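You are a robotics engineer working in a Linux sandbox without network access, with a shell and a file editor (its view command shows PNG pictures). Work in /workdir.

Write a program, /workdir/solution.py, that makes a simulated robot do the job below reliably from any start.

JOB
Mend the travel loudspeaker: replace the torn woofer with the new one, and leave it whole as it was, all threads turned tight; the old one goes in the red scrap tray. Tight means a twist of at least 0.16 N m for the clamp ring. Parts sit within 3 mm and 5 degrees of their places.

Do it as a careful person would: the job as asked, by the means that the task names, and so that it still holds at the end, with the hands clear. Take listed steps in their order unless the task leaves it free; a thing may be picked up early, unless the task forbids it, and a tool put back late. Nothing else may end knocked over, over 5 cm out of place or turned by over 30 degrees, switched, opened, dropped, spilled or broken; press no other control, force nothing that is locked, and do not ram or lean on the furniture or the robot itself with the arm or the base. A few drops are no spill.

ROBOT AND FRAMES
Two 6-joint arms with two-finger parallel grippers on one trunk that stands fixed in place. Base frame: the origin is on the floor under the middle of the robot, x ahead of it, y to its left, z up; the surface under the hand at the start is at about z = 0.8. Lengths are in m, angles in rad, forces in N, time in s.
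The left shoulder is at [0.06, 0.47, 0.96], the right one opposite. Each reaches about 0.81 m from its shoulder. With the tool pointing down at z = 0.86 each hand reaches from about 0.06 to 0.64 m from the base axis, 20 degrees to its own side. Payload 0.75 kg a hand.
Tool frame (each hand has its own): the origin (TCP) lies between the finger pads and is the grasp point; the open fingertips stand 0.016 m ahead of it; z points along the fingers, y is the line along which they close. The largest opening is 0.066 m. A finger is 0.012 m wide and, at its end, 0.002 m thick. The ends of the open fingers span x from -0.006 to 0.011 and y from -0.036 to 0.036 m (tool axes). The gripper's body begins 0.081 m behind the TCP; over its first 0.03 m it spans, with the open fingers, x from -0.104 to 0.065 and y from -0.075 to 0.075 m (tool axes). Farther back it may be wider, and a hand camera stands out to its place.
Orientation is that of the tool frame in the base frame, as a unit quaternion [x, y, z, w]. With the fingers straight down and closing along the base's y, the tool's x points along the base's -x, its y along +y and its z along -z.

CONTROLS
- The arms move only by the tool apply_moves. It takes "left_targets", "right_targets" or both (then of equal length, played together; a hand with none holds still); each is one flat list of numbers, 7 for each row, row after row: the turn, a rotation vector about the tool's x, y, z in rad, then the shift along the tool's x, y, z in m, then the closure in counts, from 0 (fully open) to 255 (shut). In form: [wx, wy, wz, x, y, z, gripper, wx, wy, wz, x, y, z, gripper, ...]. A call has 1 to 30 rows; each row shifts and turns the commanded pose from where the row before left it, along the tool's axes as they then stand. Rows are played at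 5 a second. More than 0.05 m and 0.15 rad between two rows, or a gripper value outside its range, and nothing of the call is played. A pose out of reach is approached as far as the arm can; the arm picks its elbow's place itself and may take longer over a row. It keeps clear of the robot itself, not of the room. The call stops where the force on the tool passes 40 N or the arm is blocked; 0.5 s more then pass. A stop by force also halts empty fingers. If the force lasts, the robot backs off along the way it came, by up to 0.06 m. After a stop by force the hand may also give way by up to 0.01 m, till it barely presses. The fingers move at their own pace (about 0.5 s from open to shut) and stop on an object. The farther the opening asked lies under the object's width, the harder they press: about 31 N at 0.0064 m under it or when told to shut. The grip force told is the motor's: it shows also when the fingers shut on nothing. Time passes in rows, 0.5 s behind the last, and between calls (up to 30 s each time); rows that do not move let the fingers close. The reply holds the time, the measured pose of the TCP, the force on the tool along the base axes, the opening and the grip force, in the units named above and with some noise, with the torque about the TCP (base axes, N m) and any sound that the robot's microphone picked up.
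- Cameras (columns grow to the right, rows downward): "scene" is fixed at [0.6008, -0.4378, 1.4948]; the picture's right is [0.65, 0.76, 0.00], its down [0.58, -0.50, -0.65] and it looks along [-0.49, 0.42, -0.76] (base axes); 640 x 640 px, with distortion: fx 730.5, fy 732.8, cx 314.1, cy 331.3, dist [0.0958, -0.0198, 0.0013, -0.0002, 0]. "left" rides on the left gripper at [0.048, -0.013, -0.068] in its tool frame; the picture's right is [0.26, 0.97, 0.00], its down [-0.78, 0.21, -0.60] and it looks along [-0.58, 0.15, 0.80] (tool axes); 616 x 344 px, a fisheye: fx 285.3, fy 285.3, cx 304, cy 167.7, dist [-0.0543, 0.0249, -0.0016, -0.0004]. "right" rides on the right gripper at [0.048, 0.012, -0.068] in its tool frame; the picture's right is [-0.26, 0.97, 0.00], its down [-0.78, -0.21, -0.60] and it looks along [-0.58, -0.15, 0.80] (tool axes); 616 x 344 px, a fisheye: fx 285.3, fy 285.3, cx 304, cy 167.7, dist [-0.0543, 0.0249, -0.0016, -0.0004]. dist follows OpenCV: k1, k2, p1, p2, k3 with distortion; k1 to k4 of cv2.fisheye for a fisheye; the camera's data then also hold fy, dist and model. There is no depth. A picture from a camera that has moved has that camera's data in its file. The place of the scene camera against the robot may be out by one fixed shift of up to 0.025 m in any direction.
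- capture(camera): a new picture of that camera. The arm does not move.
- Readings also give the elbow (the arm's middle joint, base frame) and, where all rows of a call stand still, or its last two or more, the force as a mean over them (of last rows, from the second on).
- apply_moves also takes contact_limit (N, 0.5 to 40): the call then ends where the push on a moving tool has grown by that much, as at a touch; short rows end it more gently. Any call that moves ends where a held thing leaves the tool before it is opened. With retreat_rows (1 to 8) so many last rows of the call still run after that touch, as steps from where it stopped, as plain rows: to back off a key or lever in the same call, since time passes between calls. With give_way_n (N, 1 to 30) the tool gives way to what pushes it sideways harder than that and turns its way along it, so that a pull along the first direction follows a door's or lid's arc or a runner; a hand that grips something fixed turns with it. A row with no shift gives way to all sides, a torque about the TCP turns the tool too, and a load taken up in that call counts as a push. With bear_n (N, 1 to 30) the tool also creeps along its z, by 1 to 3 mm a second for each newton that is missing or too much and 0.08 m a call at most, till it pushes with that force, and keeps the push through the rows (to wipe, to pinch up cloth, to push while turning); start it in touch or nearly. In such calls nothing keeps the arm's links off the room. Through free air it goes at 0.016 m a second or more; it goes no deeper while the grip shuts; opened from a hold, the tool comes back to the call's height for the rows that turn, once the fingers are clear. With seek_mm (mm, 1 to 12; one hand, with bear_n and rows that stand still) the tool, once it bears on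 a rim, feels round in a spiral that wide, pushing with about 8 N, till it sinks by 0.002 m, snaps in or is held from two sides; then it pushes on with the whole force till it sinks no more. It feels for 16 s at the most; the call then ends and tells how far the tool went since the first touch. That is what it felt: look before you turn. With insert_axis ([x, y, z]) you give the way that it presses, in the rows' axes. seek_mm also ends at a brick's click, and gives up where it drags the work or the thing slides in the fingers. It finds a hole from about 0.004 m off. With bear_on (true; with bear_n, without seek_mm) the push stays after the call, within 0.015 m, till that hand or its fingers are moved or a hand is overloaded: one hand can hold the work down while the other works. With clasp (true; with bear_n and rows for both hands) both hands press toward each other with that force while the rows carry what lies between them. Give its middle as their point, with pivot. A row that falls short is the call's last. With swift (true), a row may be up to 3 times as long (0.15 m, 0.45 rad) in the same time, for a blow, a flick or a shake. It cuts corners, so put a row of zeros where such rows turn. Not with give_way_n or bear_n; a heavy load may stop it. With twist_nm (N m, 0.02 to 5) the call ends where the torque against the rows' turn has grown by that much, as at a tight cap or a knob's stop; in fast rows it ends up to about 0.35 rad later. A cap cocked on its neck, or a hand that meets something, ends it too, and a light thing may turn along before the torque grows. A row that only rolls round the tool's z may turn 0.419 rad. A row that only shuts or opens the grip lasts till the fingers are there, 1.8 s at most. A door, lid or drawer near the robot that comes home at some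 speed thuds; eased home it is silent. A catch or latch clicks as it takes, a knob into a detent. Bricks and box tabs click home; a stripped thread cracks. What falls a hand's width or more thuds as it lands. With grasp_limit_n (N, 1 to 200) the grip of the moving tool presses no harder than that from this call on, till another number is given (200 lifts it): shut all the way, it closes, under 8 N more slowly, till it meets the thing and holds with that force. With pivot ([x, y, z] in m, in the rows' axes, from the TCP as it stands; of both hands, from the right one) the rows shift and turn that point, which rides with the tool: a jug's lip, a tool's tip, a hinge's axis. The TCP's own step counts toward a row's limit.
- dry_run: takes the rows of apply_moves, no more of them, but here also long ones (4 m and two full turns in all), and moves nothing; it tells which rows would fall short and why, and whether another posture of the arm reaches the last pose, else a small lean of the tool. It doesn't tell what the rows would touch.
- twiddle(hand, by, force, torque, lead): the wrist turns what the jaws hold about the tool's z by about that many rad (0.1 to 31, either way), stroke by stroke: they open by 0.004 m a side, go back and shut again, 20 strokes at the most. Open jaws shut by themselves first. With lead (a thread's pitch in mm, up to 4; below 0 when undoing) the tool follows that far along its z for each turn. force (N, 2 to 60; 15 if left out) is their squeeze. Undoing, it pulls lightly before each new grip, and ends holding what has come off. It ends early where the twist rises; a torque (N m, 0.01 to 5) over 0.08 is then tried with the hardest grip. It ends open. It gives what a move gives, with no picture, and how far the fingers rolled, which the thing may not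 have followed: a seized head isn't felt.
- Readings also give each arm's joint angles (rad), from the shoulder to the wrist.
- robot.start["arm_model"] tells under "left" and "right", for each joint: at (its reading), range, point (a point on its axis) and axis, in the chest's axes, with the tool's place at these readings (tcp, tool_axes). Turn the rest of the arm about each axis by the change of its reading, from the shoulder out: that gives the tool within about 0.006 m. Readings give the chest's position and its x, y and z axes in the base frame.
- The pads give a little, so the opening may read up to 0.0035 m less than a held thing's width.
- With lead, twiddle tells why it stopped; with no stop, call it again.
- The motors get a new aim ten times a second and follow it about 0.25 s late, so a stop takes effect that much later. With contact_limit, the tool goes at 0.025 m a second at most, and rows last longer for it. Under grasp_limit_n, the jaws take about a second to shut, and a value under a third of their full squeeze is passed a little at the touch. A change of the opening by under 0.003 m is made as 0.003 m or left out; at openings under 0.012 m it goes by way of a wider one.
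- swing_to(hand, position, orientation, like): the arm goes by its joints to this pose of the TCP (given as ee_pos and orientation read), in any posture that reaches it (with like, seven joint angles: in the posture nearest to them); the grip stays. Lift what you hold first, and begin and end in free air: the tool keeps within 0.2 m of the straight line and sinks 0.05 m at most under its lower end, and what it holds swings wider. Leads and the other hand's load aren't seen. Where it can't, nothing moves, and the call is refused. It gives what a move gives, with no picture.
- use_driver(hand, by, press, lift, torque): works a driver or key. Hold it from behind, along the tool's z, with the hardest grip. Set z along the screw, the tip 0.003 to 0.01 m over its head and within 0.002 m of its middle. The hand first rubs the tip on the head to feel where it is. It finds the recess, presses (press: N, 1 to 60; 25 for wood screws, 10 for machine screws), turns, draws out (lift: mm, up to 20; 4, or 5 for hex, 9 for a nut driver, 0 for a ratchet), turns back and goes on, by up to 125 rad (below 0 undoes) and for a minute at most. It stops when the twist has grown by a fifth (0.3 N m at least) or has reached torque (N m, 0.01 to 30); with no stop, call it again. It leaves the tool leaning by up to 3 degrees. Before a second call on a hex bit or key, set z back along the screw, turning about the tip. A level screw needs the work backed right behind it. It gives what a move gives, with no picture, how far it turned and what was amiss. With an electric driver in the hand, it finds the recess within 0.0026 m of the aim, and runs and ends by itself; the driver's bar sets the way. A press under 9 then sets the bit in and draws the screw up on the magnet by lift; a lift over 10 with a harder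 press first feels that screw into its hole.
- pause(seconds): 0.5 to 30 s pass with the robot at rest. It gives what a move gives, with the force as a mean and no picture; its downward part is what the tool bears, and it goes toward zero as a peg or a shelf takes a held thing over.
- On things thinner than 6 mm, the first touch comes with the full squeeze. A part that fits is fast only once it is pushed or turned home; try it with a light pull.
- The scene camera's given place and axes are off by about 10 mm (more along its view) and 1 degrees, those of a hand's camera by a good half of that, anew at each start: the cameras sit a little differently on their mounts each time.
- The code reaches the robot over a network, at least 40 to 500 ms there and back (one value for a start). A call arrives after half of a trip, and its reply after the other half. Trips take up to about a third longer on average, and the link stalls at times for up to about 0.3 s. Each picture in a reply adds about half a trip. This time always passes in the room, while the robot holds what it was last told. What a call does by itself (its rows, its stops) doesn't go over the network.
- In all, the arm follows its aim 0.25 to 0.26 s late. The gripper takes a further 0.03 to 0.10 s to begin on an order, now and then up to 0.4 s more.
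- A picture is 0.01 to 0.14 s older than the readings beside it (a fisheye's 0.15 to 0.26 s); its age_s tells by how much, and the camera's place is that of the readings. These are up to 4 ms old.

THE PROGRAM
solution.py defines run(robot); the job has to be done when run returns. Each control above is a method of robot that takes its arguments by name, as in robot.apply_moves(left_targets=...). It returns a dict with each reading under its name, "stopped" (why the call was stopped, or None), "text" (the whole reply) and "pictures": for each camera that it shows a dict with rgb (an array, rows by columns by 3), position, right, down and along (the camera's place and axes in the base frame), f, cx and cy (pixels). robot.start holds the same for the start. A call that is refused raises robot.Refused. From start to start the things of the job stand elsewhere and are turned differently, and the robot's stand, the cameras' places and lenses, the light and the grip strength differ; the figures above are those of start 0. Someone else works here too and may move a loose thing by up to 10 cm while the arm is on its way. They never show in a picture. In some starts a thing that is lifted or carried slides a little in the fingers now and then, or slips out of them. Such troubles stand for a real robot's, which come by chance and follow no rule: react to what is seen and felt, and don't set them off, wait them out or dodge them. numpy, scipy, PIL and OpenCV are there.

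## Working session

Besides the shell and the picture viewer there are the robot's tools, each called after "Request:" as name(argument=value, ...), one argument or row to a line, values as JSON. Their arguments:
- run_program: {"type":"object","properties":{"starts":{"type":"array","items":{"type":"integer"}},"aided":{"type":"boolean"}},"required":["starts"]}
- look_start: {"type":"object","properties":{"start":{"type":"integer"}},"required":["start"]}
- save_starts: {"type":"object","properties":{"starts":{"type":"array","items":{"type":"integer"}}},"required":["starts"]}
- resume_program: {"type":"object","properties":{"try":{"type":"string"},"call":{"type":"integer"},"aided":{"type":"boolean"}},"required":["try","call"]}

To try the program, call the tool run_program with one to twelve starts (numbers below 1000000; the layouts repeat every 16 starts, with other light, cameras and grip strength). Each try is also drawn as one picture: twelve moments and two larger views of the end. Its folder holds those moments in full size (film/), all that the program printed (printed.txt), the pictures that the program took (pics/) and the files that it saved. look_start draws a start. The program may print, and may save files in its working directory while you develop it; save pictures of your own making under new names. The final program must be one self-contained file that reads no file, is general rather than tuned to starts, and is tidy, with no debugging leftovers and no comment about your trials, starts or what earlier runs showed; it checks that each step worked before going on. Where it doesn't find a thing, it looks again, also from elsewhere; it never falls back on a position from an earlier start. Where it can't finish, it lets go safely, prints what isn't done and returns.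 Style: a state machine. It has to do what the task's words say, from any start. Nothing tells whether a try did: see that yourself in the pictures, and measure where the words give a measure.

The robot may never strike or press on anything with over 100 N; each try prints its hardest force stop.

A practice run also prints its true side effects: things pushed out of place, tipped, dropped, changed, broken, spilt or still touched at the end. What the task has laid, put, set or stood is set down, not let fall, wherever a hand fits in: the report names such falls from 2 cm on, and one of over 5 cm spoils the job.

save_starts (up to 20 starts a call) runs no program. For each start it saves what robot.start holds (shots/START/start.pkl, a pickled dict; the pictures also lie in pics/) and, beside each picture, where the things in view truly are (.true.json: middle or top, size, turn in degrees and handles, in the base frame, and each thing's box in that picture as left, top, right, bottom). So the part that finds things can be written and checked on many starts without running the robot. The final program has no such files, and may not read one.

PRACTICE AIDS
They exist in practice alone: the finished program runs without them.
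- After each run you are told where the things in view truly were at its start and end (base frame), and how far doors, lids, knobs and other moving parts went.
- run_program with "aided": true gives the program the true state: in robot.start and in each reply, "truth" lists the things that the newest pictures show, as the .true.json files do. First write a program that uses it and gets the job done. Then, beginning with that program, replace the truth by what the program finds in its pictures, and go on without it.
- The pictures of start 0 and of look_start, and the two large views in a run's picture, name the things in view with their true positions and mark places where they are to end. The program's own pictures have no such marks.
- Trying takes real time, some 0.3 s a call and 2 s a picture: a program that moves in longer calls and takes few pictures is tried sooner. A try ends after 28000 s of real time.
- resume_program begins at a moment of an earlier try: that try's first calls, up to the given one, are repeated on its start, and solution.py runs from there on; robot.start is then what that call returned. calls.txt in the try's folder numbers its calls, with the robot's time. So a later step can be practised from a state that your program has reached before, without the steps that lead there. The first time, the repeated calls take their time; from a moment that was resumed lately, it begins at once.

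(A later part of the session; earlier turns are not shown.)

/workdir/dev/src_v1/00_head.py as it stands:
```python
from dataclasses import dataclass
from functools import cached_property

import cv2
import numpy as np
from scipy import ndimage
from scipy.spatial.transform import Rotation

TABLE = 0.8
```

```bash
cd /workdir; wc -l dev/src/*; cat dev/src/70_repair.py
```

```text
    17 dev/src/00_head.py
   153 dev/src/10_geometry.py
   282 dev/src/20_vision.py
   270 dev/src/30_things.py
   156 dev/src/35_strays.py
   227 dev/src/40_arm.py
    92 dev/src/45_space.py
   202 dev/src/50_cell.py
   341 dev/src/60_hands.py
   527 dev/src/70_repair.py
  2267 total


# ---------------------------------------------------------------- planning

UPRIGHT_REACH = 0.568       # from the shoulder, with the fingers straight down
LEANING_REACH = 0.71
NEAREST_WORK = 0.25         # clear of the robot's trunk and of the bench's edge
LABEL_SPOTS = [np.array([x, 0.004, CASE_TOP]) for x in (0.043, 0.053)]


def plan_move(cell, part, source, targets):
    """The easiest stance for taking the part from which it can be brought to one of the targets, or None."""
    plans = []
    for hand in cell.hands:
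        for lean in LEANS:
            for take in hand.grasps(part, source, [lean])[:5]:
                give = hand.placing(part, inverse(take.tool) @ source, targets, take.q)
                if give:
                    take.cost += give.cost
                    plans.append(take)
    return easiest(plans)


def plan_pull(cell):
    """Stances for one hand round the grille and the other on the label, and the spot on the label."""
    plans = []
    for puller in cell.hands:
        grips = puller.grasps(GRILLE, cell.seat(GRILLE), FULL_LEANS)
        for spot in LABEL_SPOTS:
            holds = puller.other.presses(apply(cell.case, spot), FULL_LEANS, cell.solids([SPEAKER]))
            for grip in grips if holds else ():
                gaps = ball_gap(grip.balls, np.array([hold.balls for hold in holds]))
                costs = [0.5 * hold.cost for hold in holds] + 60 * np.maximum(0.022 - gaps, 0) + 20 * spot[0]
                if gaps[costs.argmin()] > 0.012:
                    plans.append((grip.cost + costs.min(), grip, holds[costs.argmin()], spot))
    return min(plans, key=lambda plan: plan[0])[1:] if plans else None


def overreach(cell, places):
    """By how much the arms would fall short of their work, were the case's axis at each of these places."""
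    short = np.min([hand.stretch(places) for hand in cell.hands], axis=0) - UPRIGHT_REACH
    short = np.maximum(short, NEAREST_WORK - places[..., 0])
    if cell.untouched(GRILLE):
        label = places + cell.case[:3, :3] @ LABEL_SPOTS[0]
        both = [np.maximum(hand.stretch(places), hand.other.stretch(label)) for hand in cell.hands]
        short = np.maximum(short, np.min(both, axis=0) - LEANING_REACH)
    return short


def plan_slide(cell, spare):
    """The least shift of the case over bare bench that brings it within reach."""
    shifts = grid(span(0.1, MAP_STEP), span(0.1, MAP_STEP), [0.0])
    shifts = shifts[overreach(cell, cell.case[:3, 3] + shifts) < -spare]
    rim = apply(cell.case, rounded_rim(*CASE_ENDS, CASE_HALF_WIDTH, CASE_CORNER)[0][::4])
    room = np.min([solid.distance(rim + shifts[:, None]) for solid in cell.solids([SPEAKER, NECK])], axis=(0, 2))
    return shifts[(np.linalg.norm(shifts, axis=1) + 5 * np.maximum(0.015 - room, 0)).argmin()]


# ---------------------------------------------------------------- the job

CASE_PRESS = 22.0           # N, with which one hand holds the case down while the other pulls the grille
ROCKING = np.r_[[0 * Z], np.repeat(circle(8) * 0.8, 2, axis=0), [0 * Z]]    # N m; a straight pull jams the grille
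STROKE = 2.8                # the wrist rolls this far to either side in a stroke
RING_TURNS = 3.3            # the ring is free after so many turns
RING_TWIST = 0.21           # N m, beyond the friction of the wrist
SWEEP = grid([0.3, 0.5], [-0.3, -0.1, 0.1, 0.3], [TABLE])


class State(Enum):
    SEARCH = "find a thing"
    CALIBRATE = "calibrate the arms"
    PUT_DOWN = "set down what a hand holds"
    SLIDE = "slide the speaker within reach"
    PULL_GRILLE = "pull the grille off"
    UNSCREW = "unscrew the clamp ring"
    SCRAP = "put the torn woofer in the scrap tray"
    INSERT = "put the new woofer in"
    SEAT_RING = "set the clamp ring on its thread"
    TIGHTEN = "turn the clamp ring tight"
    FIT_GRILLE = "set the grille on"
    PRESS_GRILLE = "press the grille home"
    SLIDE_BACK = "slide the speaker back"
    CHECK = "check the work"


FITTING = {State.INSERT: NEW, State.SEAT_RING: RING, State.TIGHTEN: RING, State.FIT_GRILLE: GRILLE, State.PRESS_GRILLE: GRILLE}
PATIENCE = 16               # for one state; a pass counts as 1, a failure as 3


class Repair:
    """The state machine. Each state does one step and checks it; the next state follows from where the things are."""

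    def __init__(self, robot):
        self.robot = robot
        self.cell = Cell(robot)
        self.hands = self.cell.hands
        self.done = set()
        self.home = None
        self.spare = 0.0
        self.turned = 0.0
        self.ring_press = 10.0      # N; keeps the case from turning with the ring

    def due(self):
        """The states that are still to be gone through, in their order."""
        cell, where = self.cell, self.cell.where
        self.done -= {state for state, part in FITTING.items() if where[part] is not Place.CASE}
        to_open = State.INSERT not in self.done
        found = where[SPEAKER] is not Place.UNKNOWN
        rules = [(State.PUT_DOWN, any(hand.part for hand in self.hands)),
                 (State.SEARCH, not found),
                 (State.CALIBRATE, State.CALIBRATE not in self.done),
                 (State.SEARCH, Place.UNKNOWN in where.values()),
                 (State.SLIDE, found and State.PRESS_GRILLE not in self.done
                  and overreach(cell, cell.case[:3, 3]) > 0.008 - self.spare),
                 (State.PULL_GRILLE, to_open and where[GRILLE] is Place.CASE),
                 (State.UNSCREW, to_open and where[RING] is Place.CASE),
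                 (State.SCRAP, where[TORN] is not Place.TRAY),
                 *((state, state not in self.done) for state in FITTING),
                 (State.SLIDE_BACK, self.home is not None and apart(self.home[:3, 3], cell.case[:3, 3]) > 0.03),
                 (State.CHECK, State.CHECK not in self.done)]
        return list(dict.fromkeys(state for state, is_due in rules if is_due))

    def run(self):
        effort = Counter()
        for hand in self.hands:
            hand.relax()
        while (due := self.due()) and effort[due[0]] < PATIENCE:
            effort[due[0]] += 1 if self.step(due[0]) else 3
        if due:
            self.give_up()
            print("Not done: " + "; ".join(state.value for state in due) + ".")
        else:
            print("The loudspeaker is mended.")

    def step(self, state):
        try:
            getattr(self, state.name.lower())()
            return True
        except (Trouble, self.robot.Refused) as trouble:
            print(f"{state.value}: {trouble}")
            for hand in self.hands:
                hand.shunned.append(hand.q)
            self.recover()
            return False

    def attempt(self, action):
        try:
            action()
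        except (Trouble, self.robot.Refused) as trouble:
            print(f"while drawing back: {trouble}")

    def recover(self):
        """Bring both hands clear, keeping only what they carry."""
        for hand in self.hands:
            self.attempt(hand.draw_back)
        if self.hands[0].gap_to_other([self.hands[0].q]) < 0.05:
            self.attempt(min(self.hands, key=lambda hand: hand.opening + bool(hand.part)).park)
        for hand in self.hands:
            if not hand.part:
                self.attempt(lambda: hand.set_opening(WIDEST))
        self.cell.case_may_have_moved(0.01)

    def give_up(self):
        for hand in self.hands:
            if hand.part:
                self.attempt(hand.put_down_here)
        for hand in self.hands:
            self.attempt(hand.park)

    def nearest(self, point):
        return min(self.hands, key=lambda hand: hand.stretch(point))

    # ------------------------------------------------ finding things

    def search_views(self, part):
        last = self.cell.frame_of(part)
        if last is None:
            yield self.cell.scene()
        elif self.nearest(last[:3, 3]).go_to_view(last[:3, 3], 0.24):
            yield self.nearest(last[:3, 3]).look()
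        for hand in self.hands:
            hand.park()
        yield self.cell.scene()
        for point in SWEEP:
            if self.nearest(point).go_to_view(point, 0.28):
                yield self.nearest(point).look()

    def search(self):
        part = next(part for part, place in self.cell.where.items() if place is Place.UNKNOWN)
        for view in self.search_views(part):
            found = [find_case(view, self.cell.case_outline())] if part is SPEAKER else self.cell.spot(view, part)
            for seen in filter(None, found):
                self.cell.note(part, seen.frame)
                return
            if part.seat and see_part(view, part, self.cell.seat(part), 0.02, 0.004, 8):
                self.cell.where[part] = Place.CASE
                return
        raise Trouble(f"the {part.name} is nowhere to be seen")

    def calibrate(self):
        """Each hand finds its camera's place from its fingers, and its reading errors from views of the case."""
        cell = self.cell
        for hand in self.hands:
            pictures, postures = [self.robot.start["pictures"][hand.name]], []
            for distance in (0.22, 0.19, 0.17, 0.2, 0.24, 0.18):
                if not hand.go_to_view(apply(cell.case, CASE_MIDDLE + Z * CASE_TOP), distance, postures):
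                    break
                postures.append(hand.q.copy())
                pictures.append(hand.picture())
                mount = find_mount(pictures, hand.stated_mount, hand.opening)
                if mount is not None:
                    hand.mount = mount
                    view = View(pictures[-1], hand.tool() @ hand.mount)
                    if cell.sight_case(hand, view, 0.02 if hand.sightings else 0.045) is None:
                        cell.lose(SPEAKER)
                    cell.map_bench(view)
                    cell.notice(view)
                if hand.sightings >= 3:
                    break
        if not all(hand.sightings for hand in self.hands):
            raise Trouble("a hand has not seen both its fingers and the case")
        self.home = cell.case
        self.done.add(State.CALIBRATE)

    # ------------------------------------------------ moving things

    def put_down(self):
        for hand in self.hands:
            if hand.part:
                hand.other.park()
                hand.put_down([hand])

    def fetch(self, part, targets):
        """Pick the part up for these targets; where no hand reaches both ends, it is handed over by way of the bench."""
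        cell = self.cell
        stance = plan_move(cell, part, cell.frame_of(part), targets)
        if stance is None:
            stance = easiest(grasp for hand in self.hands for grasp in hand.grasps(part, cell.frame_of(part), LEANS))
            if stance is None:
                raise Trouble(f"the {part.name} is out of reach")
            stance.hand.pick(part, stance)
            stance.hand.put_down(self.hands, lambda spot: plan_move(cell, part, spot, targets))
            return self.fetch(part, targets)
        stance.hand.pick(part, stance)
        return stance.hand

    def aim_at_case(self, hand, targets, height):
        """Bring the held part that much over its seat, by sight; returns the seat's pose."""
        yaw = yaw_of(hand.bring_over(targets, height + 0.008))
        seat = self.cell.seat(hand.part)
        for reach in (0.03, 0.012):
            known, seat = seat, hand.sight_case(reach)[0] @ pose(Z * hand.part.seat)
            if apart(known[:3, 3], seat[:3, 3]) > reach:
                raise Trouble("the speaker has moved")
            seat = flat_pose(*seat[:3, 3], yaw)
            hand.settle(hand.holding_at(seat, height), 0.0012, 0.002)
        return seat

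    def drag_case(self, shift):
        cell, part = self.cell, self.cell.outermost()
        stance = easiest(grasp for hand in self.hands for grasp in hand.grasps(part, cell.frame_of(part), LEANS)
                         if posture_ok(hand.joints_for(shifted(grasp.tool, shift))))
        if stance is None:
            raise Trouble("no hand can slide the speaker")
        hand, goal = stance.hand, cell.case[:3, 3] + shift
        hand.other.park()
        hand.reach_for(part, stance)
        hand.clasp(part)
        held = inverse(hand.tool()) @ cell.case
        try:
            hand.move(shifted(hand.tool(), (goal - cell.case[:3, 3]) * (1 + 0.003 / np.linalg.norm(shift))), 0.005, rest=1)
        finally:
            cell.note(SPEAKER, hand.tool() @ held)
        hand.release()
        hand.rise()
        cell.sight_case(hand, hand.look())

    def slide(self):
        self.drag_case(plan_slide(self.cell, self.spare))

    def slide_back(self):
        shift = self.home[:3, 3] - self.cell.case[:3, 3]
        self.drag_case(shift)

    # ------------------------------------------------ taking the speaker apart

    def pull_grille(self):
        cell = self.cell
        plan = plan_pull(cell)
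        if plan is None:
            self.spare += 0.015
            raise Trouble("the hands can't both reach the speaker")
        grip, hold, spot = plan
        puller, holder = grip.hand, hold.hand
        puller.park()
        known, axes = cell.case, hold.tool[:3, :3]
        holder.hover(hold.tool, 0.04)
        case, _ = holder.sight_case(0.03)
        if apart(case[:3, 3], known[:3, 3]) > 0.01:
            raise Trouble("the speaker has moved")
        holder.set_opening(0.0)
        holder.touch(placed(apply(case, spot), axes, lowest_corner(axes)))
        holder.push(-Z * CASE_PRESS)
        frame = puller.reach_for(GRILLE, grip)
        puller.clasp(GRILLE)
        start = puller.tool()
        self.prise(puller, frame[:3, 3])
        puller.take_up(GRILLE, inverse(start) @ frame)
        puller.check_grip()
        puller.move(shifted(start, Z * 0.032), 0.005, rest=1)
        holder.rise()
        holder.park()
        holder.set_opening(WIDEST)
        puller.check_load(puller.look())
        puller.put_down([puller, self.nearest(cell.case[:3, 3])])

    def prise(self, puller, top):
        """Rock the grille round, pulling ever harder, till it comes."""
        height, puller.heard = puller.tool()[2, 3], ""
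        for force in (5, 7, 9, 11, 13, 15, 17, 19):
            puller.push(Z * force, top, ROCKING)
            if "pop" in puller.heard or puller.tool()[2, 3] > height + 0.008:
                return
        raise Trouble("the grille has not come off")

    def grip_ring(self, worker, roll):
        """Take the ring squarely from above, with the wrist at that roll, and bear down on it; returns its pose."""
        cell = self.cell
        if worker.holds(RING):
            worker.release()
            worker.rise(RING.grip + 0.01)
            worker.roll_to(roll)
            cell.case_may_have_moved(0.003)
        else:
            worker.other.park()
            self.over_ring(worker, roll, 0.025)
        for _ in range(3):
            ring = worker.sight(RING, 0.03)
            grasp = grasp_pose(RING, ring[:3, 3], hand_axes(heading_of(worker.tool()), 0), 0.0)
            if apart(grasp[:3, 3], worker.tool()[:3, 3]) < 0.008:
                worker.move(shifted(grasp, Z * (RING.grip + 0.006)), rest=1)
                worker.settle(grasp)
                worker.clasp(RING)
                worker.push(-Z * self.ring_press)
                return worker.gripped(RING, ring)
            if overreach(cell, cell.case[:3, 3]) > 0.008:
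                break
            self.over_ring(worker, roll, 0.015)
        raise Trouble("the speaker has moved")

    def over_ring(self, worker, roll, height):
        top = self.cell.seat(RING)[:3, 3] + Z * (RING.grip + height)
        q = worker.joints_for(grasp_pose(RING, top, hand_axes(0, 0), 0.0))
        worker.travel(None if q is None else np.r_[q[:5], roll])

    def unscrew(self):
        cell = self.cell
        worker = self.nearest(cell.case[:3, 3])
        while self.turned < 2 * np.pi * (RING_TURNS + 2):
            ring = self.grip_ring(worker, STROKE)
            stroke = np.clip(abs(2 * np.pi * RING_TURNS - self.turned), 2.2, 2 * STROKE)
            worker.screw(ring[:3, 3], (0.0 if self.turned else self.break_loose(worker, ring)) - stroke)
            self.turned += stroke
            if self.turned > 2 * np.pi * RING_TURNS - 0.1 and self.lift_ring(worker, ring):
                worker.put_down([worker])
                return
        self.turned = 0.0
        raise Trouble("the ring does not come free")

    def break_loose(self, worker, ring):
        """Undo the ring slowly until it runs lightly; returns how far it has turned."""
        worker.screw(ring[:3, 3], -0.35, 0.04)
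        twists = []
        for _ in range(3):
            worker.screw(ring[:3, 3], -0.08, 0.04)
            twists.append(abs(worker.torque[2]))
        if np.mean(twists) > 0.22:
            self.press_harder()
            raise Trouble("the case turns with the ring")
        return 0.35 + 0.08 * len(twists)

    def lift_ring(self, worker, ring):
        """Lift the ring off its thread; if the case comes along, set it back."""
        cell = self.cell
        ring, start = worker.gripped(RING, ring), worker.tool()
        worker.move(shifted(start, Z * 0.012), 0.002, rest=1)
        lift, view = worker.tool() @ inverse(start), worker.look()
        outline = case_outline(NECK, [(RING, lift @ ring)])
        standing, lifted = (fit_outline(view, case, outline, spread(0.002, 0.002, 3, 5)) for case in (cell.case, lift @ cell.case))
        if lifted and lifted.frame[2, 3] > TABLE + 0.005 and lifted.support > 10 + (standing.support if standing else 0):
            worker.move(start, 0.002, rest=1)
            return False
        worker.take_up(RING, inverse(start) @ ring)
        worker.rise(0.018)
        worker.check_load(worker.look())
        return True

    def scrap(self):
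        cell = self.cell
        floor = pose(Z * (TRAY_FLOOR + TORN.height - TRAY.height))
        hand = self.fetch(TORN, turns_of(cell.frames[TRAY] @ floor))
        for _ in range(3):
            known = cell.frames[TRAY]
            yaw = yaw_of(hand.bring_over(turns_of(known @ floor), 0.035))
            view = hand.look()
            hand.check_load(view)
            tray = hand.sight(TRAY, 0.03, view)
            if apart(tray[:3, 3], known[:3, 3]) < 0.015:
                hand.lower(flat_pose(*(tray @ floor)[:3, 3], yaw))
                hand.let_go()
                hand.rise()
                hand.sight(TORN, 0.015)
                return
        raise Trouble("the tray keeps moving")

    # ------------------------------------------------ putting it together

    def check_seat(self, hand, part, low, high, offset, tilt):
        """Measure the part against the case: its height over its seat and its offset (m), and its tilt (degrees)."""
        case, view = hand.sight_case()
        seat = case @ pose(Z * part.seat)
        seen = see_part(view, part, shifted(seat, Z * (low + high) / 2), 0.01, 0.003, 5)
        if not seen:
            self.cell.lose(part)
        miss = inverse(seat) @ seen.frame
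        if not (low < miss[2, 3] < high and np.hypot(*miss[:2, 3]) < offset and tilt_of(miss) < np.radians(tilt)):
            raise Trouble(f"the {part.name} does not sit right")

    def insert(self):
        targets = turns_of(self.cell.seat(NEW))
        hand = self.fetch(NEW, targets)
        hand.lower(self.aim_at_case(hand, targets, 0.023), 0.0007)
        hand.let_go()
        self.cell.where[NEW] = Place.CASE
        hand.rise(0.015)
        self.check_seat(hand, NEW, -0.004, 0.004, 0.003, 7)
        self.done.add(State.INSERT)

    def seat_ring(self):
        """The ring is let go just over the neck, so that it finds the start of the thread by itself."""
        targets = turns_of(self.cell.seat(RING))
        hand = self.fetch(RING, targets)
        seat = self.aim_at_case(hand, targets, THREAD_LENGTH + 0.02)
        hand.settle(hand.holding_at(seat, THREAD_LENGTH + 0.009), 0.0006, 0.0015)
        hand.set_opening(WIDEST)
        hand.part, self.cell.where[RING] = None, Place.CASE
        hand.rise(0.008)
        self.cell.case_may_have_moved(0.003)
        self.check_seat(hand, RING, -0.001, THREAD_LENGTH + 0.002, 0.002, 5)
        self.done.add(State.SEAT_RING)

    def tighten(self):
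        worker = self.nearest(self.cell.case[:3, 3])
        friction, self.turned = worker.roll_friction(), 0.0
        for _ in range(7):
            ring = self.grip_ring(worker, -STROKE)
            if worker.screw(ring[:3, 3], 2 * STROKE, twist_nm=0.12) and self.try_twist(worker, friction):
                worker.release()
                worker.rise(0.02)
                self.check_seat(worker, RING, -0.002, 0.0018, 0.002, 5)
                self.done.add(State.TIGHTEN)
                return
        self.done.discard(State.SEAT_RING)
        raise Trouble("the ring has not taken the thread")

    def try_twist(self, worker, friction):
        """Turn the ring on in small steps; tells whether it takes the full twist at several of them."""
        ring, firm = self.grip_ring(worker, 0.0), 0
        for _ in range(16):
            worker.screw(ring[:3, 3], 0.045)
            firm += worker.torque[2] - friction > RING_TWIST
            if firm == 4:
                return True
        self.press_harder()
        return False

    def press_harder(self):
        self.ring_press = min(self.ring_press + 3, 18)

    def fit_grille(self):
        targets = turns_of(self.cell.seat(GRILLE), 6)
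        hand = self.fetch(GRILLE, targets)
        hand.lower(self.aim_at_case(hand, targets, 0.025) @ pose(Z * 0.004), 0.0008)
        hand.let_go()
        self.cell.where[GRILLE] = Place.CASE
        hand.rise()
        self.check_seat(hand, GRILLE, -0.002, 0.012, 0.003, 8)
        self.done.add(State.FIT_GRILLE)

    def press_grille(self):
        cell = self.cell
        top = cell.seat(GRILLE)[:3, 3]
        stance = easiest(press for hand in self.hands for press in hand.presses(top, LEANS, cell.solids([SPEAKER, NECK])))
        if stance is None:
            raise Trouble("the grille is out of reach")
        hand, axes = stance.hand, stance.tool[:3, :3]
        hand.other.park()
        hand.hover(stance.tool, 0.03)
        top = hand.sight(GRILLE, 0.03)[:3, 3]
        hand.set_opening(0.0)
        hand.touch(placed(top, axes, TIP))
        hand.heard = ""
        for force in range(12, 40, 4):
            hand.push(-Z * force, top)
            if "snap" in hand.heard:
                break
        hand.rise()
        hand.set_opening(WIDEST)
        self.check_seat(hand, GRILLE, -0.0015, 0.001 if "snap" in hand.heard else 0.0006, 0.002, 3)
        self.done.add(State.PRESS_GRILLE)

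    def check(self):
        """A last look at the tray, since others work here too; then the hands go clear."""
        cell = self.cell
        hand = self.nearest(cell.frames[TRAY][:3, 3])
        if hand.go_to_view(cell.frames[TRAY][:3, 3], 0.2):
            view = hand.look()
            hand.sight(TRAY, 0.03, view)
            hand.sight(TORN, 0.03, view)
        for hand in self.hands:
            hand.park()
        if cell.where[TORN] is Place.TRAY:
            self.done.add(State.CHECK)


def run(robot):
    Repair(robot).run()
```

```bash
cd /workdir; cat dev/src/00_head.py dev/src/60_hands.py
```

```text
"""Replaces the woofer of a travel loudspeaker, as a state machine (see Repair, at the end).

The arms' readings are off by millimetres and degrees, so every step is aimed by the hand cameras:
the speaker's case serves as the landmark from which the errors of the readings are learned.
"""
from collections import Counter
from dataclasses import dataclass
from enum import Enum
from functools import cached_property
from itertools import islice

import cv2
import numpy as np
from scipy import ndimage
from scipy.spatial.transform import Rotation

TABLE = 0.8


# ---------------------------------------------------------------- the hands among the things

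PARKED = np.array([0.0, -0.35, 2.0, 0.0, 1.3, 0.0])
FREE_HEIGHT = TABLE + 0.085         # an empty hand travels above everything on the near part of the bench
CARRY_HEIGHT = TABLE + 0.035        # a part is carried low, and raised only over what is in its way
LEANS = np.radians([0, -10, 10, -20, 20, -30, 30])
FULL_LEANS = np.radians([0, -15, 15, -30, 30, -45, 45])
ON_EDGE = np.radians([90, -90])


@dataclass
class Stance:
    """A pose that a hand can take up, and how awkward it is."""
    hand: "Hand"
    tool: np.ndarray
    q: np.ndarray
    balls: np.ndarray
    cost: float


def easiest(stances):
    return min(filter(None, stances), key=lambda stance: stance.cost, default=None)


def likeness(q, postures):
    return sum(max(0.0, 1 - np.linalg.norm((q - other) * [1, 1, 1, 1.2, 1.2, 0.6])) for other in postures)


def turns_of(frame, count=12):
    return [frame @ flat_pose(0, 0, 0, 2 * np.pi * index / count) for index in range(count)]


class Hand(Arm):
    """An arm that finds its way among the things, and takes and places them by sight."""

    def __init__(self, cell, name):
        super().__init__(cell.robot, name, cell.robot.start)
        self.cell = cell
        self.sightings = 0
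        self.part = None
        self.held = None        # the held part's frame in the tool's
        self.shunned = []       # joint readings at which a step has failed

    def stretch(self, point):
        return apart(point, self.chain.shoulder)

    def load(self, q=None):
        return self.tool(q) @ self.held

    # ------------------------------------------------ choosing poses

    def stance(self, tool, solids, opening=WIDEST):
        q = self.joints_for(tool)
        if tool[2, 2] > -0.64 or not (posture_ok(q) and posture_ok(self.joints_for(shifted(tool, Z * 0.035)))):
            return None
        balls = arm_balls(self, q, opening)
        room = solid_gap(balls, solids)
        slant = np.arccos(-tool[2, :3] @ unit(TIP - self.mount[:3, 3]))
        cost = (np.arccos(-tool[2, 2]) ** 2 + 0.3 * slant ** 2 + 0.1 * abs(q[3]) + 0.01 * q[5] ** 2
                + 25 * max(0.0, 0.015 - room) + max(0.0, 0.9 - q[2]) + max(0.0, 0.6 - q[4])
                + 0.5 * likeness(q, self.shunned))
        if apart(tool[:3, 3], self.cell.case[:3, 3]) < 0.02:    # the camera doesn't see what lies under itself
            cost += 0.6 * max(0.0, tool[:3, 0] @ self.cell.case[:3, 0] - 0.3)
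        return Stance(self, tool, q, balls, cost) if room > 0.002 else None

    def grasps(self, part, frame, leans):
        solids, headings = self.cell.obstacles(part, frame), HEADINGS
        if np.sin(tilt_of(frame)) > 0.2:
            headings = np.arctan2(frame[1, 2], frame[0, 2]) + np.array([0, np.pi])
        found = [self.stance(grasp_pose(part, frame, hand_axes(*angles)), solids) for angles in grid(headings, leans)]
        return sorted(filter(None, found), key=lambda stance: stance.cost)

    def presses(self, spot, leans, solids):
        """Stances with the shut fingertips on the spot."""
        axes = [hand_axes(*angles) for angles in grid(HEADINGS, leans)]
        return list(filter(None, [self.stance(placed(spot, each, lowest_corner(each)), solids, 0.0) for each in axes]))

    def placing(self, part, held, targets, start):
        """The easiest stance with the part, held like that, at one of the targets; the grille rather at the first."""
        solids = self.cell.obstacles(part, targets[0])
        found = [self.stance(target @ inverse(held), solids) for target in targets]
        for index, stance in enumerate(found):
            if stance:
                stance.cost += 0.03 * abs(stance.q[5] - start[5]) + 0.5 * (part is GRILLE and index > 0)
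        return easiest(found)

    # ------------------------------------------------ getting about

    def balls(self, q):
        balls = arm_balls(self, q, self.opening)
        if self.part:
            rim = circle(8) * (self.part.radius - 0.006)
            rims = np.r_[rim - Z * 0.006, rim - Z * (self.part.height - 0.006)]
            balls = np.r_[balls, np.c_[apply(self.load(q), rims), np.full(16, 0.006)]]
        return balls

    def raised(self, q, lift):
        return q - np.eye(6)[1] * lift / max(0.15, self.stretch(self.tool(q)[:3, 3]))

    def route(self, waypoints):
        """A way through the joints, raised at the shoulder over whatever lies on it."""
        path, solids = [self.q], self.cell.solids()
        for goal in waypoints:
            distance = np.linalg.norm(gap(self.tool(goal), self.tool(path[-1]))[:3])
            count = int(max((abs(goal - path[-1]) / [1, 1, 1, 1, 1, 1.2]).max() / 0.1, distance / 0.025)) + 1
            path += list(np.linspace(path[-1], goal, count + 1)[1:])
        path = np.array(path)
        high = path.copy()
        for _ in range(2):
            floor = CARRY_HEIGHT if self.part else FREE_HEIGHT
            high = np.array([self.raised(q, lift_needed(self.balls(q), solids, floor, 0.012)) for q in high])
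        high[:, 1] = path[:, 1] - ndimage.maximum_filter1d(path[:, 1] - high[:, 1], 3)
        return [*high, path[-1]]

    def gap_to_other(self, path):
        return ball_gap(np.array([self.balls(q) for q in path]), self.other.balls(self.other.q)).min()

    def travel(self, goal):
        """Through free air to these joint readings, drawn in on the way where the other hand is near."""
        if goal is None or joint_room(goal) < 0.02:
            raise Trouble(f"the {self.name} arm can't reach its next pose")
        start_in, goal_in = (q + (PARKED - q) * [0, 0.45, 0.45, 0, 0, 0] for q in (self.q, goal))
        best = (min(0.004, self.gap_to_other([self.q]) - 0.005), None)
        for detour in ([], [goal_in], [start_in], [start_in, goal_in]):
            path = self.route(detour + [goal])
            if self.gap_to_other(path) > best[0] + 0.002:
                best = (self.gap_to_other(path), path)
            if best[0] > 0.03:
                break
        if best[1] is None:
            raise Trouble("the hands are in each other's way")
        self.follow(best[1], rest=1)

    def hover(self, tool, height):
        self.travel(self.joints_for(shifted(tool, Z * height)))

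    def rise(self, height=0.03):
        """Straight up; where the arm is too stretched for that, by the shoulder alone."""
        self.follow(self.line(shifted(self.tool(), Z * height), 0.005) or [self.raised(self.q, height)], rest=1)

    def park(self):
        goal = np.r_[PARKED[:5], np.clip(self.q[5], -1.5, 1.5)]
        if abs(self.q - goal).max() > 0.1:
            self.travel(goal)

    # ------------------------------------------------ looking

    def viewpoints(self, point, distance):
        """Joint readings at which the camera sees the point past the fingertips, each with the view's slant."""
        camera = self.mount[:3, 3]
        sight = unit(TIP + X * 0.008 - camera)
        for angles in grid(HEADINGS, FULL_LEANS):
            axes = hand_axes(*angles)
            q = self.joints_for(placed(point, axes, camera + sight * distance))
            if posture_ok(q, 0.15) and not lift_needed(self.balls(q), [], FREE_HEIGHT, 0.0):
                yield q, np.arccos(-(axes @ sight)[2])

    def go_to_view(self, point, distance, unlike=()):
        """Bring the camera near the point, in a posture that differs from those in `unlike`; False if out of reach."""
        def cost(choice):
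            q, slant = choice
            return slant ** 2 + 0.25 * abs(q - self.q).max() + 0.1 * abs(q[3]) + 3 * likeness(q, unlike)

        for farther in (1.0, 1.25, 1.6, 2.0):
            choices = list(self.viewpoints(point, distance * farther))
            if choices:
                self.other.park()
                self.travel(min(choices, key=cost)[0])
                return True
        return False

    def check_grip(self):
        if not self.holds(self.part):
            raise Trouble(f"the {self.part.name} has slipped from the fingers")

    def check_load(self, view):
        """Make sure that the part is still held, and measure how it now sits in the fingers."""
        self.check_grip()
        if self.part is TORN or not upright(self.load()):
            return
        if seen := see_part(view, self.part, self.load(), 0.008, 0.002, 3):
            askew = tilt_of(seen.frame) > np.radians(1.5 if self.part is GRILLE else 4)
            self.held = inverse(self.tool()) @ (seen.frame if askew else levelled(seen.frame))

    def sight_case(self, reach=0.012):
        """Look at the case, and at what the hand holds; returns the case's pose and the view."""
        view = self.look()
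        if self.part:
            self.check_load(view)
        case = self.cell.sight_case(self, view, reach, [(self.part, self.load())] if self.part else [])
        if case is None:
            self.cell.lose(SPEAKER)
        return case, view

    def sight(self, part, reach, view=None):
        """The pose of a part that lies on the bench or in the tray, or sits in the case."""
        cell, seated = self.cell, part is NECK or self.cell.where[part] is Place.CASE
        if seated and (part in (NECK, TORN) or cell.untouched(part)):
            return self.sight_case(reach)[0] @ pose(Z * part.seat)
        view = view or self.look()
        if seated:
            case = cell.sight_case(self, view, reach)
            if seen := see_part(view, part, cell.seat(part), reach if case is None else 0.008, 0.003, 3):
                return levelled(seen.frame)
            cell.lose(SPEAKER if case is None else part)
        if part is TORN or cell.astray(part):
            frame = locate([view], part, cell.frames[part], min(reach, 0.02), 0.12)
        else:
            seen = see_part(view, part, cell.frames[part], reach, 0.002, 2) or cell.spot(view, part)
            frame = seen.frame if seen else None
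        if frame is None:
            cell.lose(part)
        cell.note(part, frame)
        return levelled(frame) if upright(frame) else frame

    def inspect(self, part, guess):
        """The pose of a part that may lie anyhow, from close views from two sides; or None."""
        views, postures = [], []
        while len(views) < 2 and self.go_to_view(middle_of(part, guess), 0.17, postures):
            postures.append(self.q.copy())
            views.append(self.look())
            self.cell.sight_case(self, views[-1])
        frame = locate(views, part, guess, 0.025) if views else None
        if frame is not None and part is not TORN and tilt_of(frame) < 0.6:
            seen = see_part(views[-1], part, frame, 0.008, 0.003, 6)
            frame = seen.frame if seen else frame
        return frame

    # ------------------------------------------------ taking and placing

    def touch(self, tool):
        self.settle(shifted(tool, Z * 0.008), 0.0015, 0.003)
        self.move(shifted(tool, -Z * 0.002), step=0.003, rest=1)

    def reach_for(self, part, stance):
        """Bring the open fingers round the part; returns its pose."""
        known, axes = self.cell.frame_of(part), stance.tool[:3, :3]
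        top = known[2, 3] + (0.0 if upright(known) else extent(part, known[:3, 2])[1])
        depth = top - apply(stance.tool, lowest_corner(axes))[2]
        self.hover(stance.tool, depth + 0.025)
        frame = self.sight(part, 0.03)
        if apart(frame[:3, 3], known[:3, 3]) > 0.02:
            raise Trouble(f"the {part.name} stands elsewhere than planned for")
        self.move(shifted(grasp_pose(part, frame, axes), Z * (depth + 0.007)), rest=1)
        above, frame = frame, self.sight(part, 0.01)
        if apart(frame[:3, 3], above[:3, 3]) > 0.008:
            raise Trouble(f"the {part.name} has moved")
        self.settle(grasp_pose(part, frame, axes))
        return frame

    def clasp(self, part):
        self.grip()
        if not self.holds(part):
            raise Trouble(f"the fingers have not closed on the {part.name}")

    def gripped(self, part, guess):
        """The pose of a part between the fingers, which hide much of the case."""
        seen = see_part(self.look(), part, guess, 0.008, 0.003, 3)
        if not seen:
            raise Trouble(f"the {part.name} doesn't show between the fingers")
        return levelled(seen.frame)

    def take_up(self, part, held):
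        self.part, self.held = part, held
        self.cell.where[part] = Place.HAND
        self.cell.handled.add(part)

    def pick(self, part, stance):
        self.other.park()
        frame = self.reach_for(part, stance)
        self.clasp(part)
        self.take_up(part, held_frame(self.tool(), frame))
        self.rise()
        self.check_load(self.look())

    def holding_at(self, frame, height=0.0):
        """The tool's pose at which the held part is that much above the frame."""
        return shifted(frame, Z * height) @ inverse(self.held)

    def bring_over(self, targets, height):
        """Carry the part above the easiest of the targets, which is returned."""
        stance = self.placing(self.part, self.held, targets, self.q)
        if stance is None:
            raise Trouble(f"the {self.name} arm can't bring the {self.part.name} to its place")
        self.hover(stance.tool, height)
        return stance.tool @ self.held

    def lower(self, frame, across=0.003):
        """Lower the part to the frame, and on until it bears on something."""
        self.settle(self.holding_at(frame, 0.006), across, 0.003)
        for depth in (0.006, 0.011, 0.016):
            self.move(self.holding_at(frame, -depth), step=0.003, rest=1)
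            if self.load()[2, 3] > frame[2, 3] - depth + 0.0035:
                return

    def let_go(self):
        part, frame = self.part, self.load()
        self.release()
        self.part = None
        self.cell.note(part, frame)

    def draw_back(self):
        """Let go of whatever isn't being carried, and rise clear of the things."""
        self.relax()
        if self.part and not self.holds(self.part):
            part = self.part
            self.let_go()
            self.cell.where[part] = Place.UNKNOWN
        elif not self.part and self.closure and self.opening > 0.01:
            self.release()
        if lift_needed(self.balls(self.q), self.cell.solids(), TABLE + 0.02, 0.008):
            self.rise()

    def put_down_here(self):
        """Set the held part down on whatever is under it."""
        frame = self.load()
        height = lift_needed(np.array([[*frame[:2, 3], TABLE, 0.0]]), self.cell.solids(), TABLE, self.part.radius)
        self.lower(shifted(frame, Z * (TABLE + height + extent(self.part, frame[:3, 2])[0] - frame[2, 3])))
        self.let_go()
        self.rise()

    def put_down(self, hands, suits=lambda spot: True):
        """Set the held part down on a bare spot that is handy for these hands: upright if it can be, else on its edge."""
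        part, cell = self.part, self.cell
        for tilts in ([0.0], ON_EDGE, [tilt_of(self.load())]):
            for spot in islice(cell.free_spots(part, hands), 60):
                targets = [target for tilt in tilts for target in resting(part, spot, tilt)]
                if self.placing(part, self.held, targets, self.q) and suits(targets[0]):
                    target = self.bring_over(targets, CARRY_HEIGHT - TABLE)
                    view = self.look()
                    self.check_load(view)
                    cell.notice(view)
                    if min(solid.distance(spot) for solid in cell.solids()) < part.radius + 0.008:
                        raise Trouble(f"the spot for the {part.name} is taken")
                    self.lower(target)
                    self.let_go()
                    self.rise()
                    return
        raise Trouble(f"there is no room to set the {part.name} down")
```

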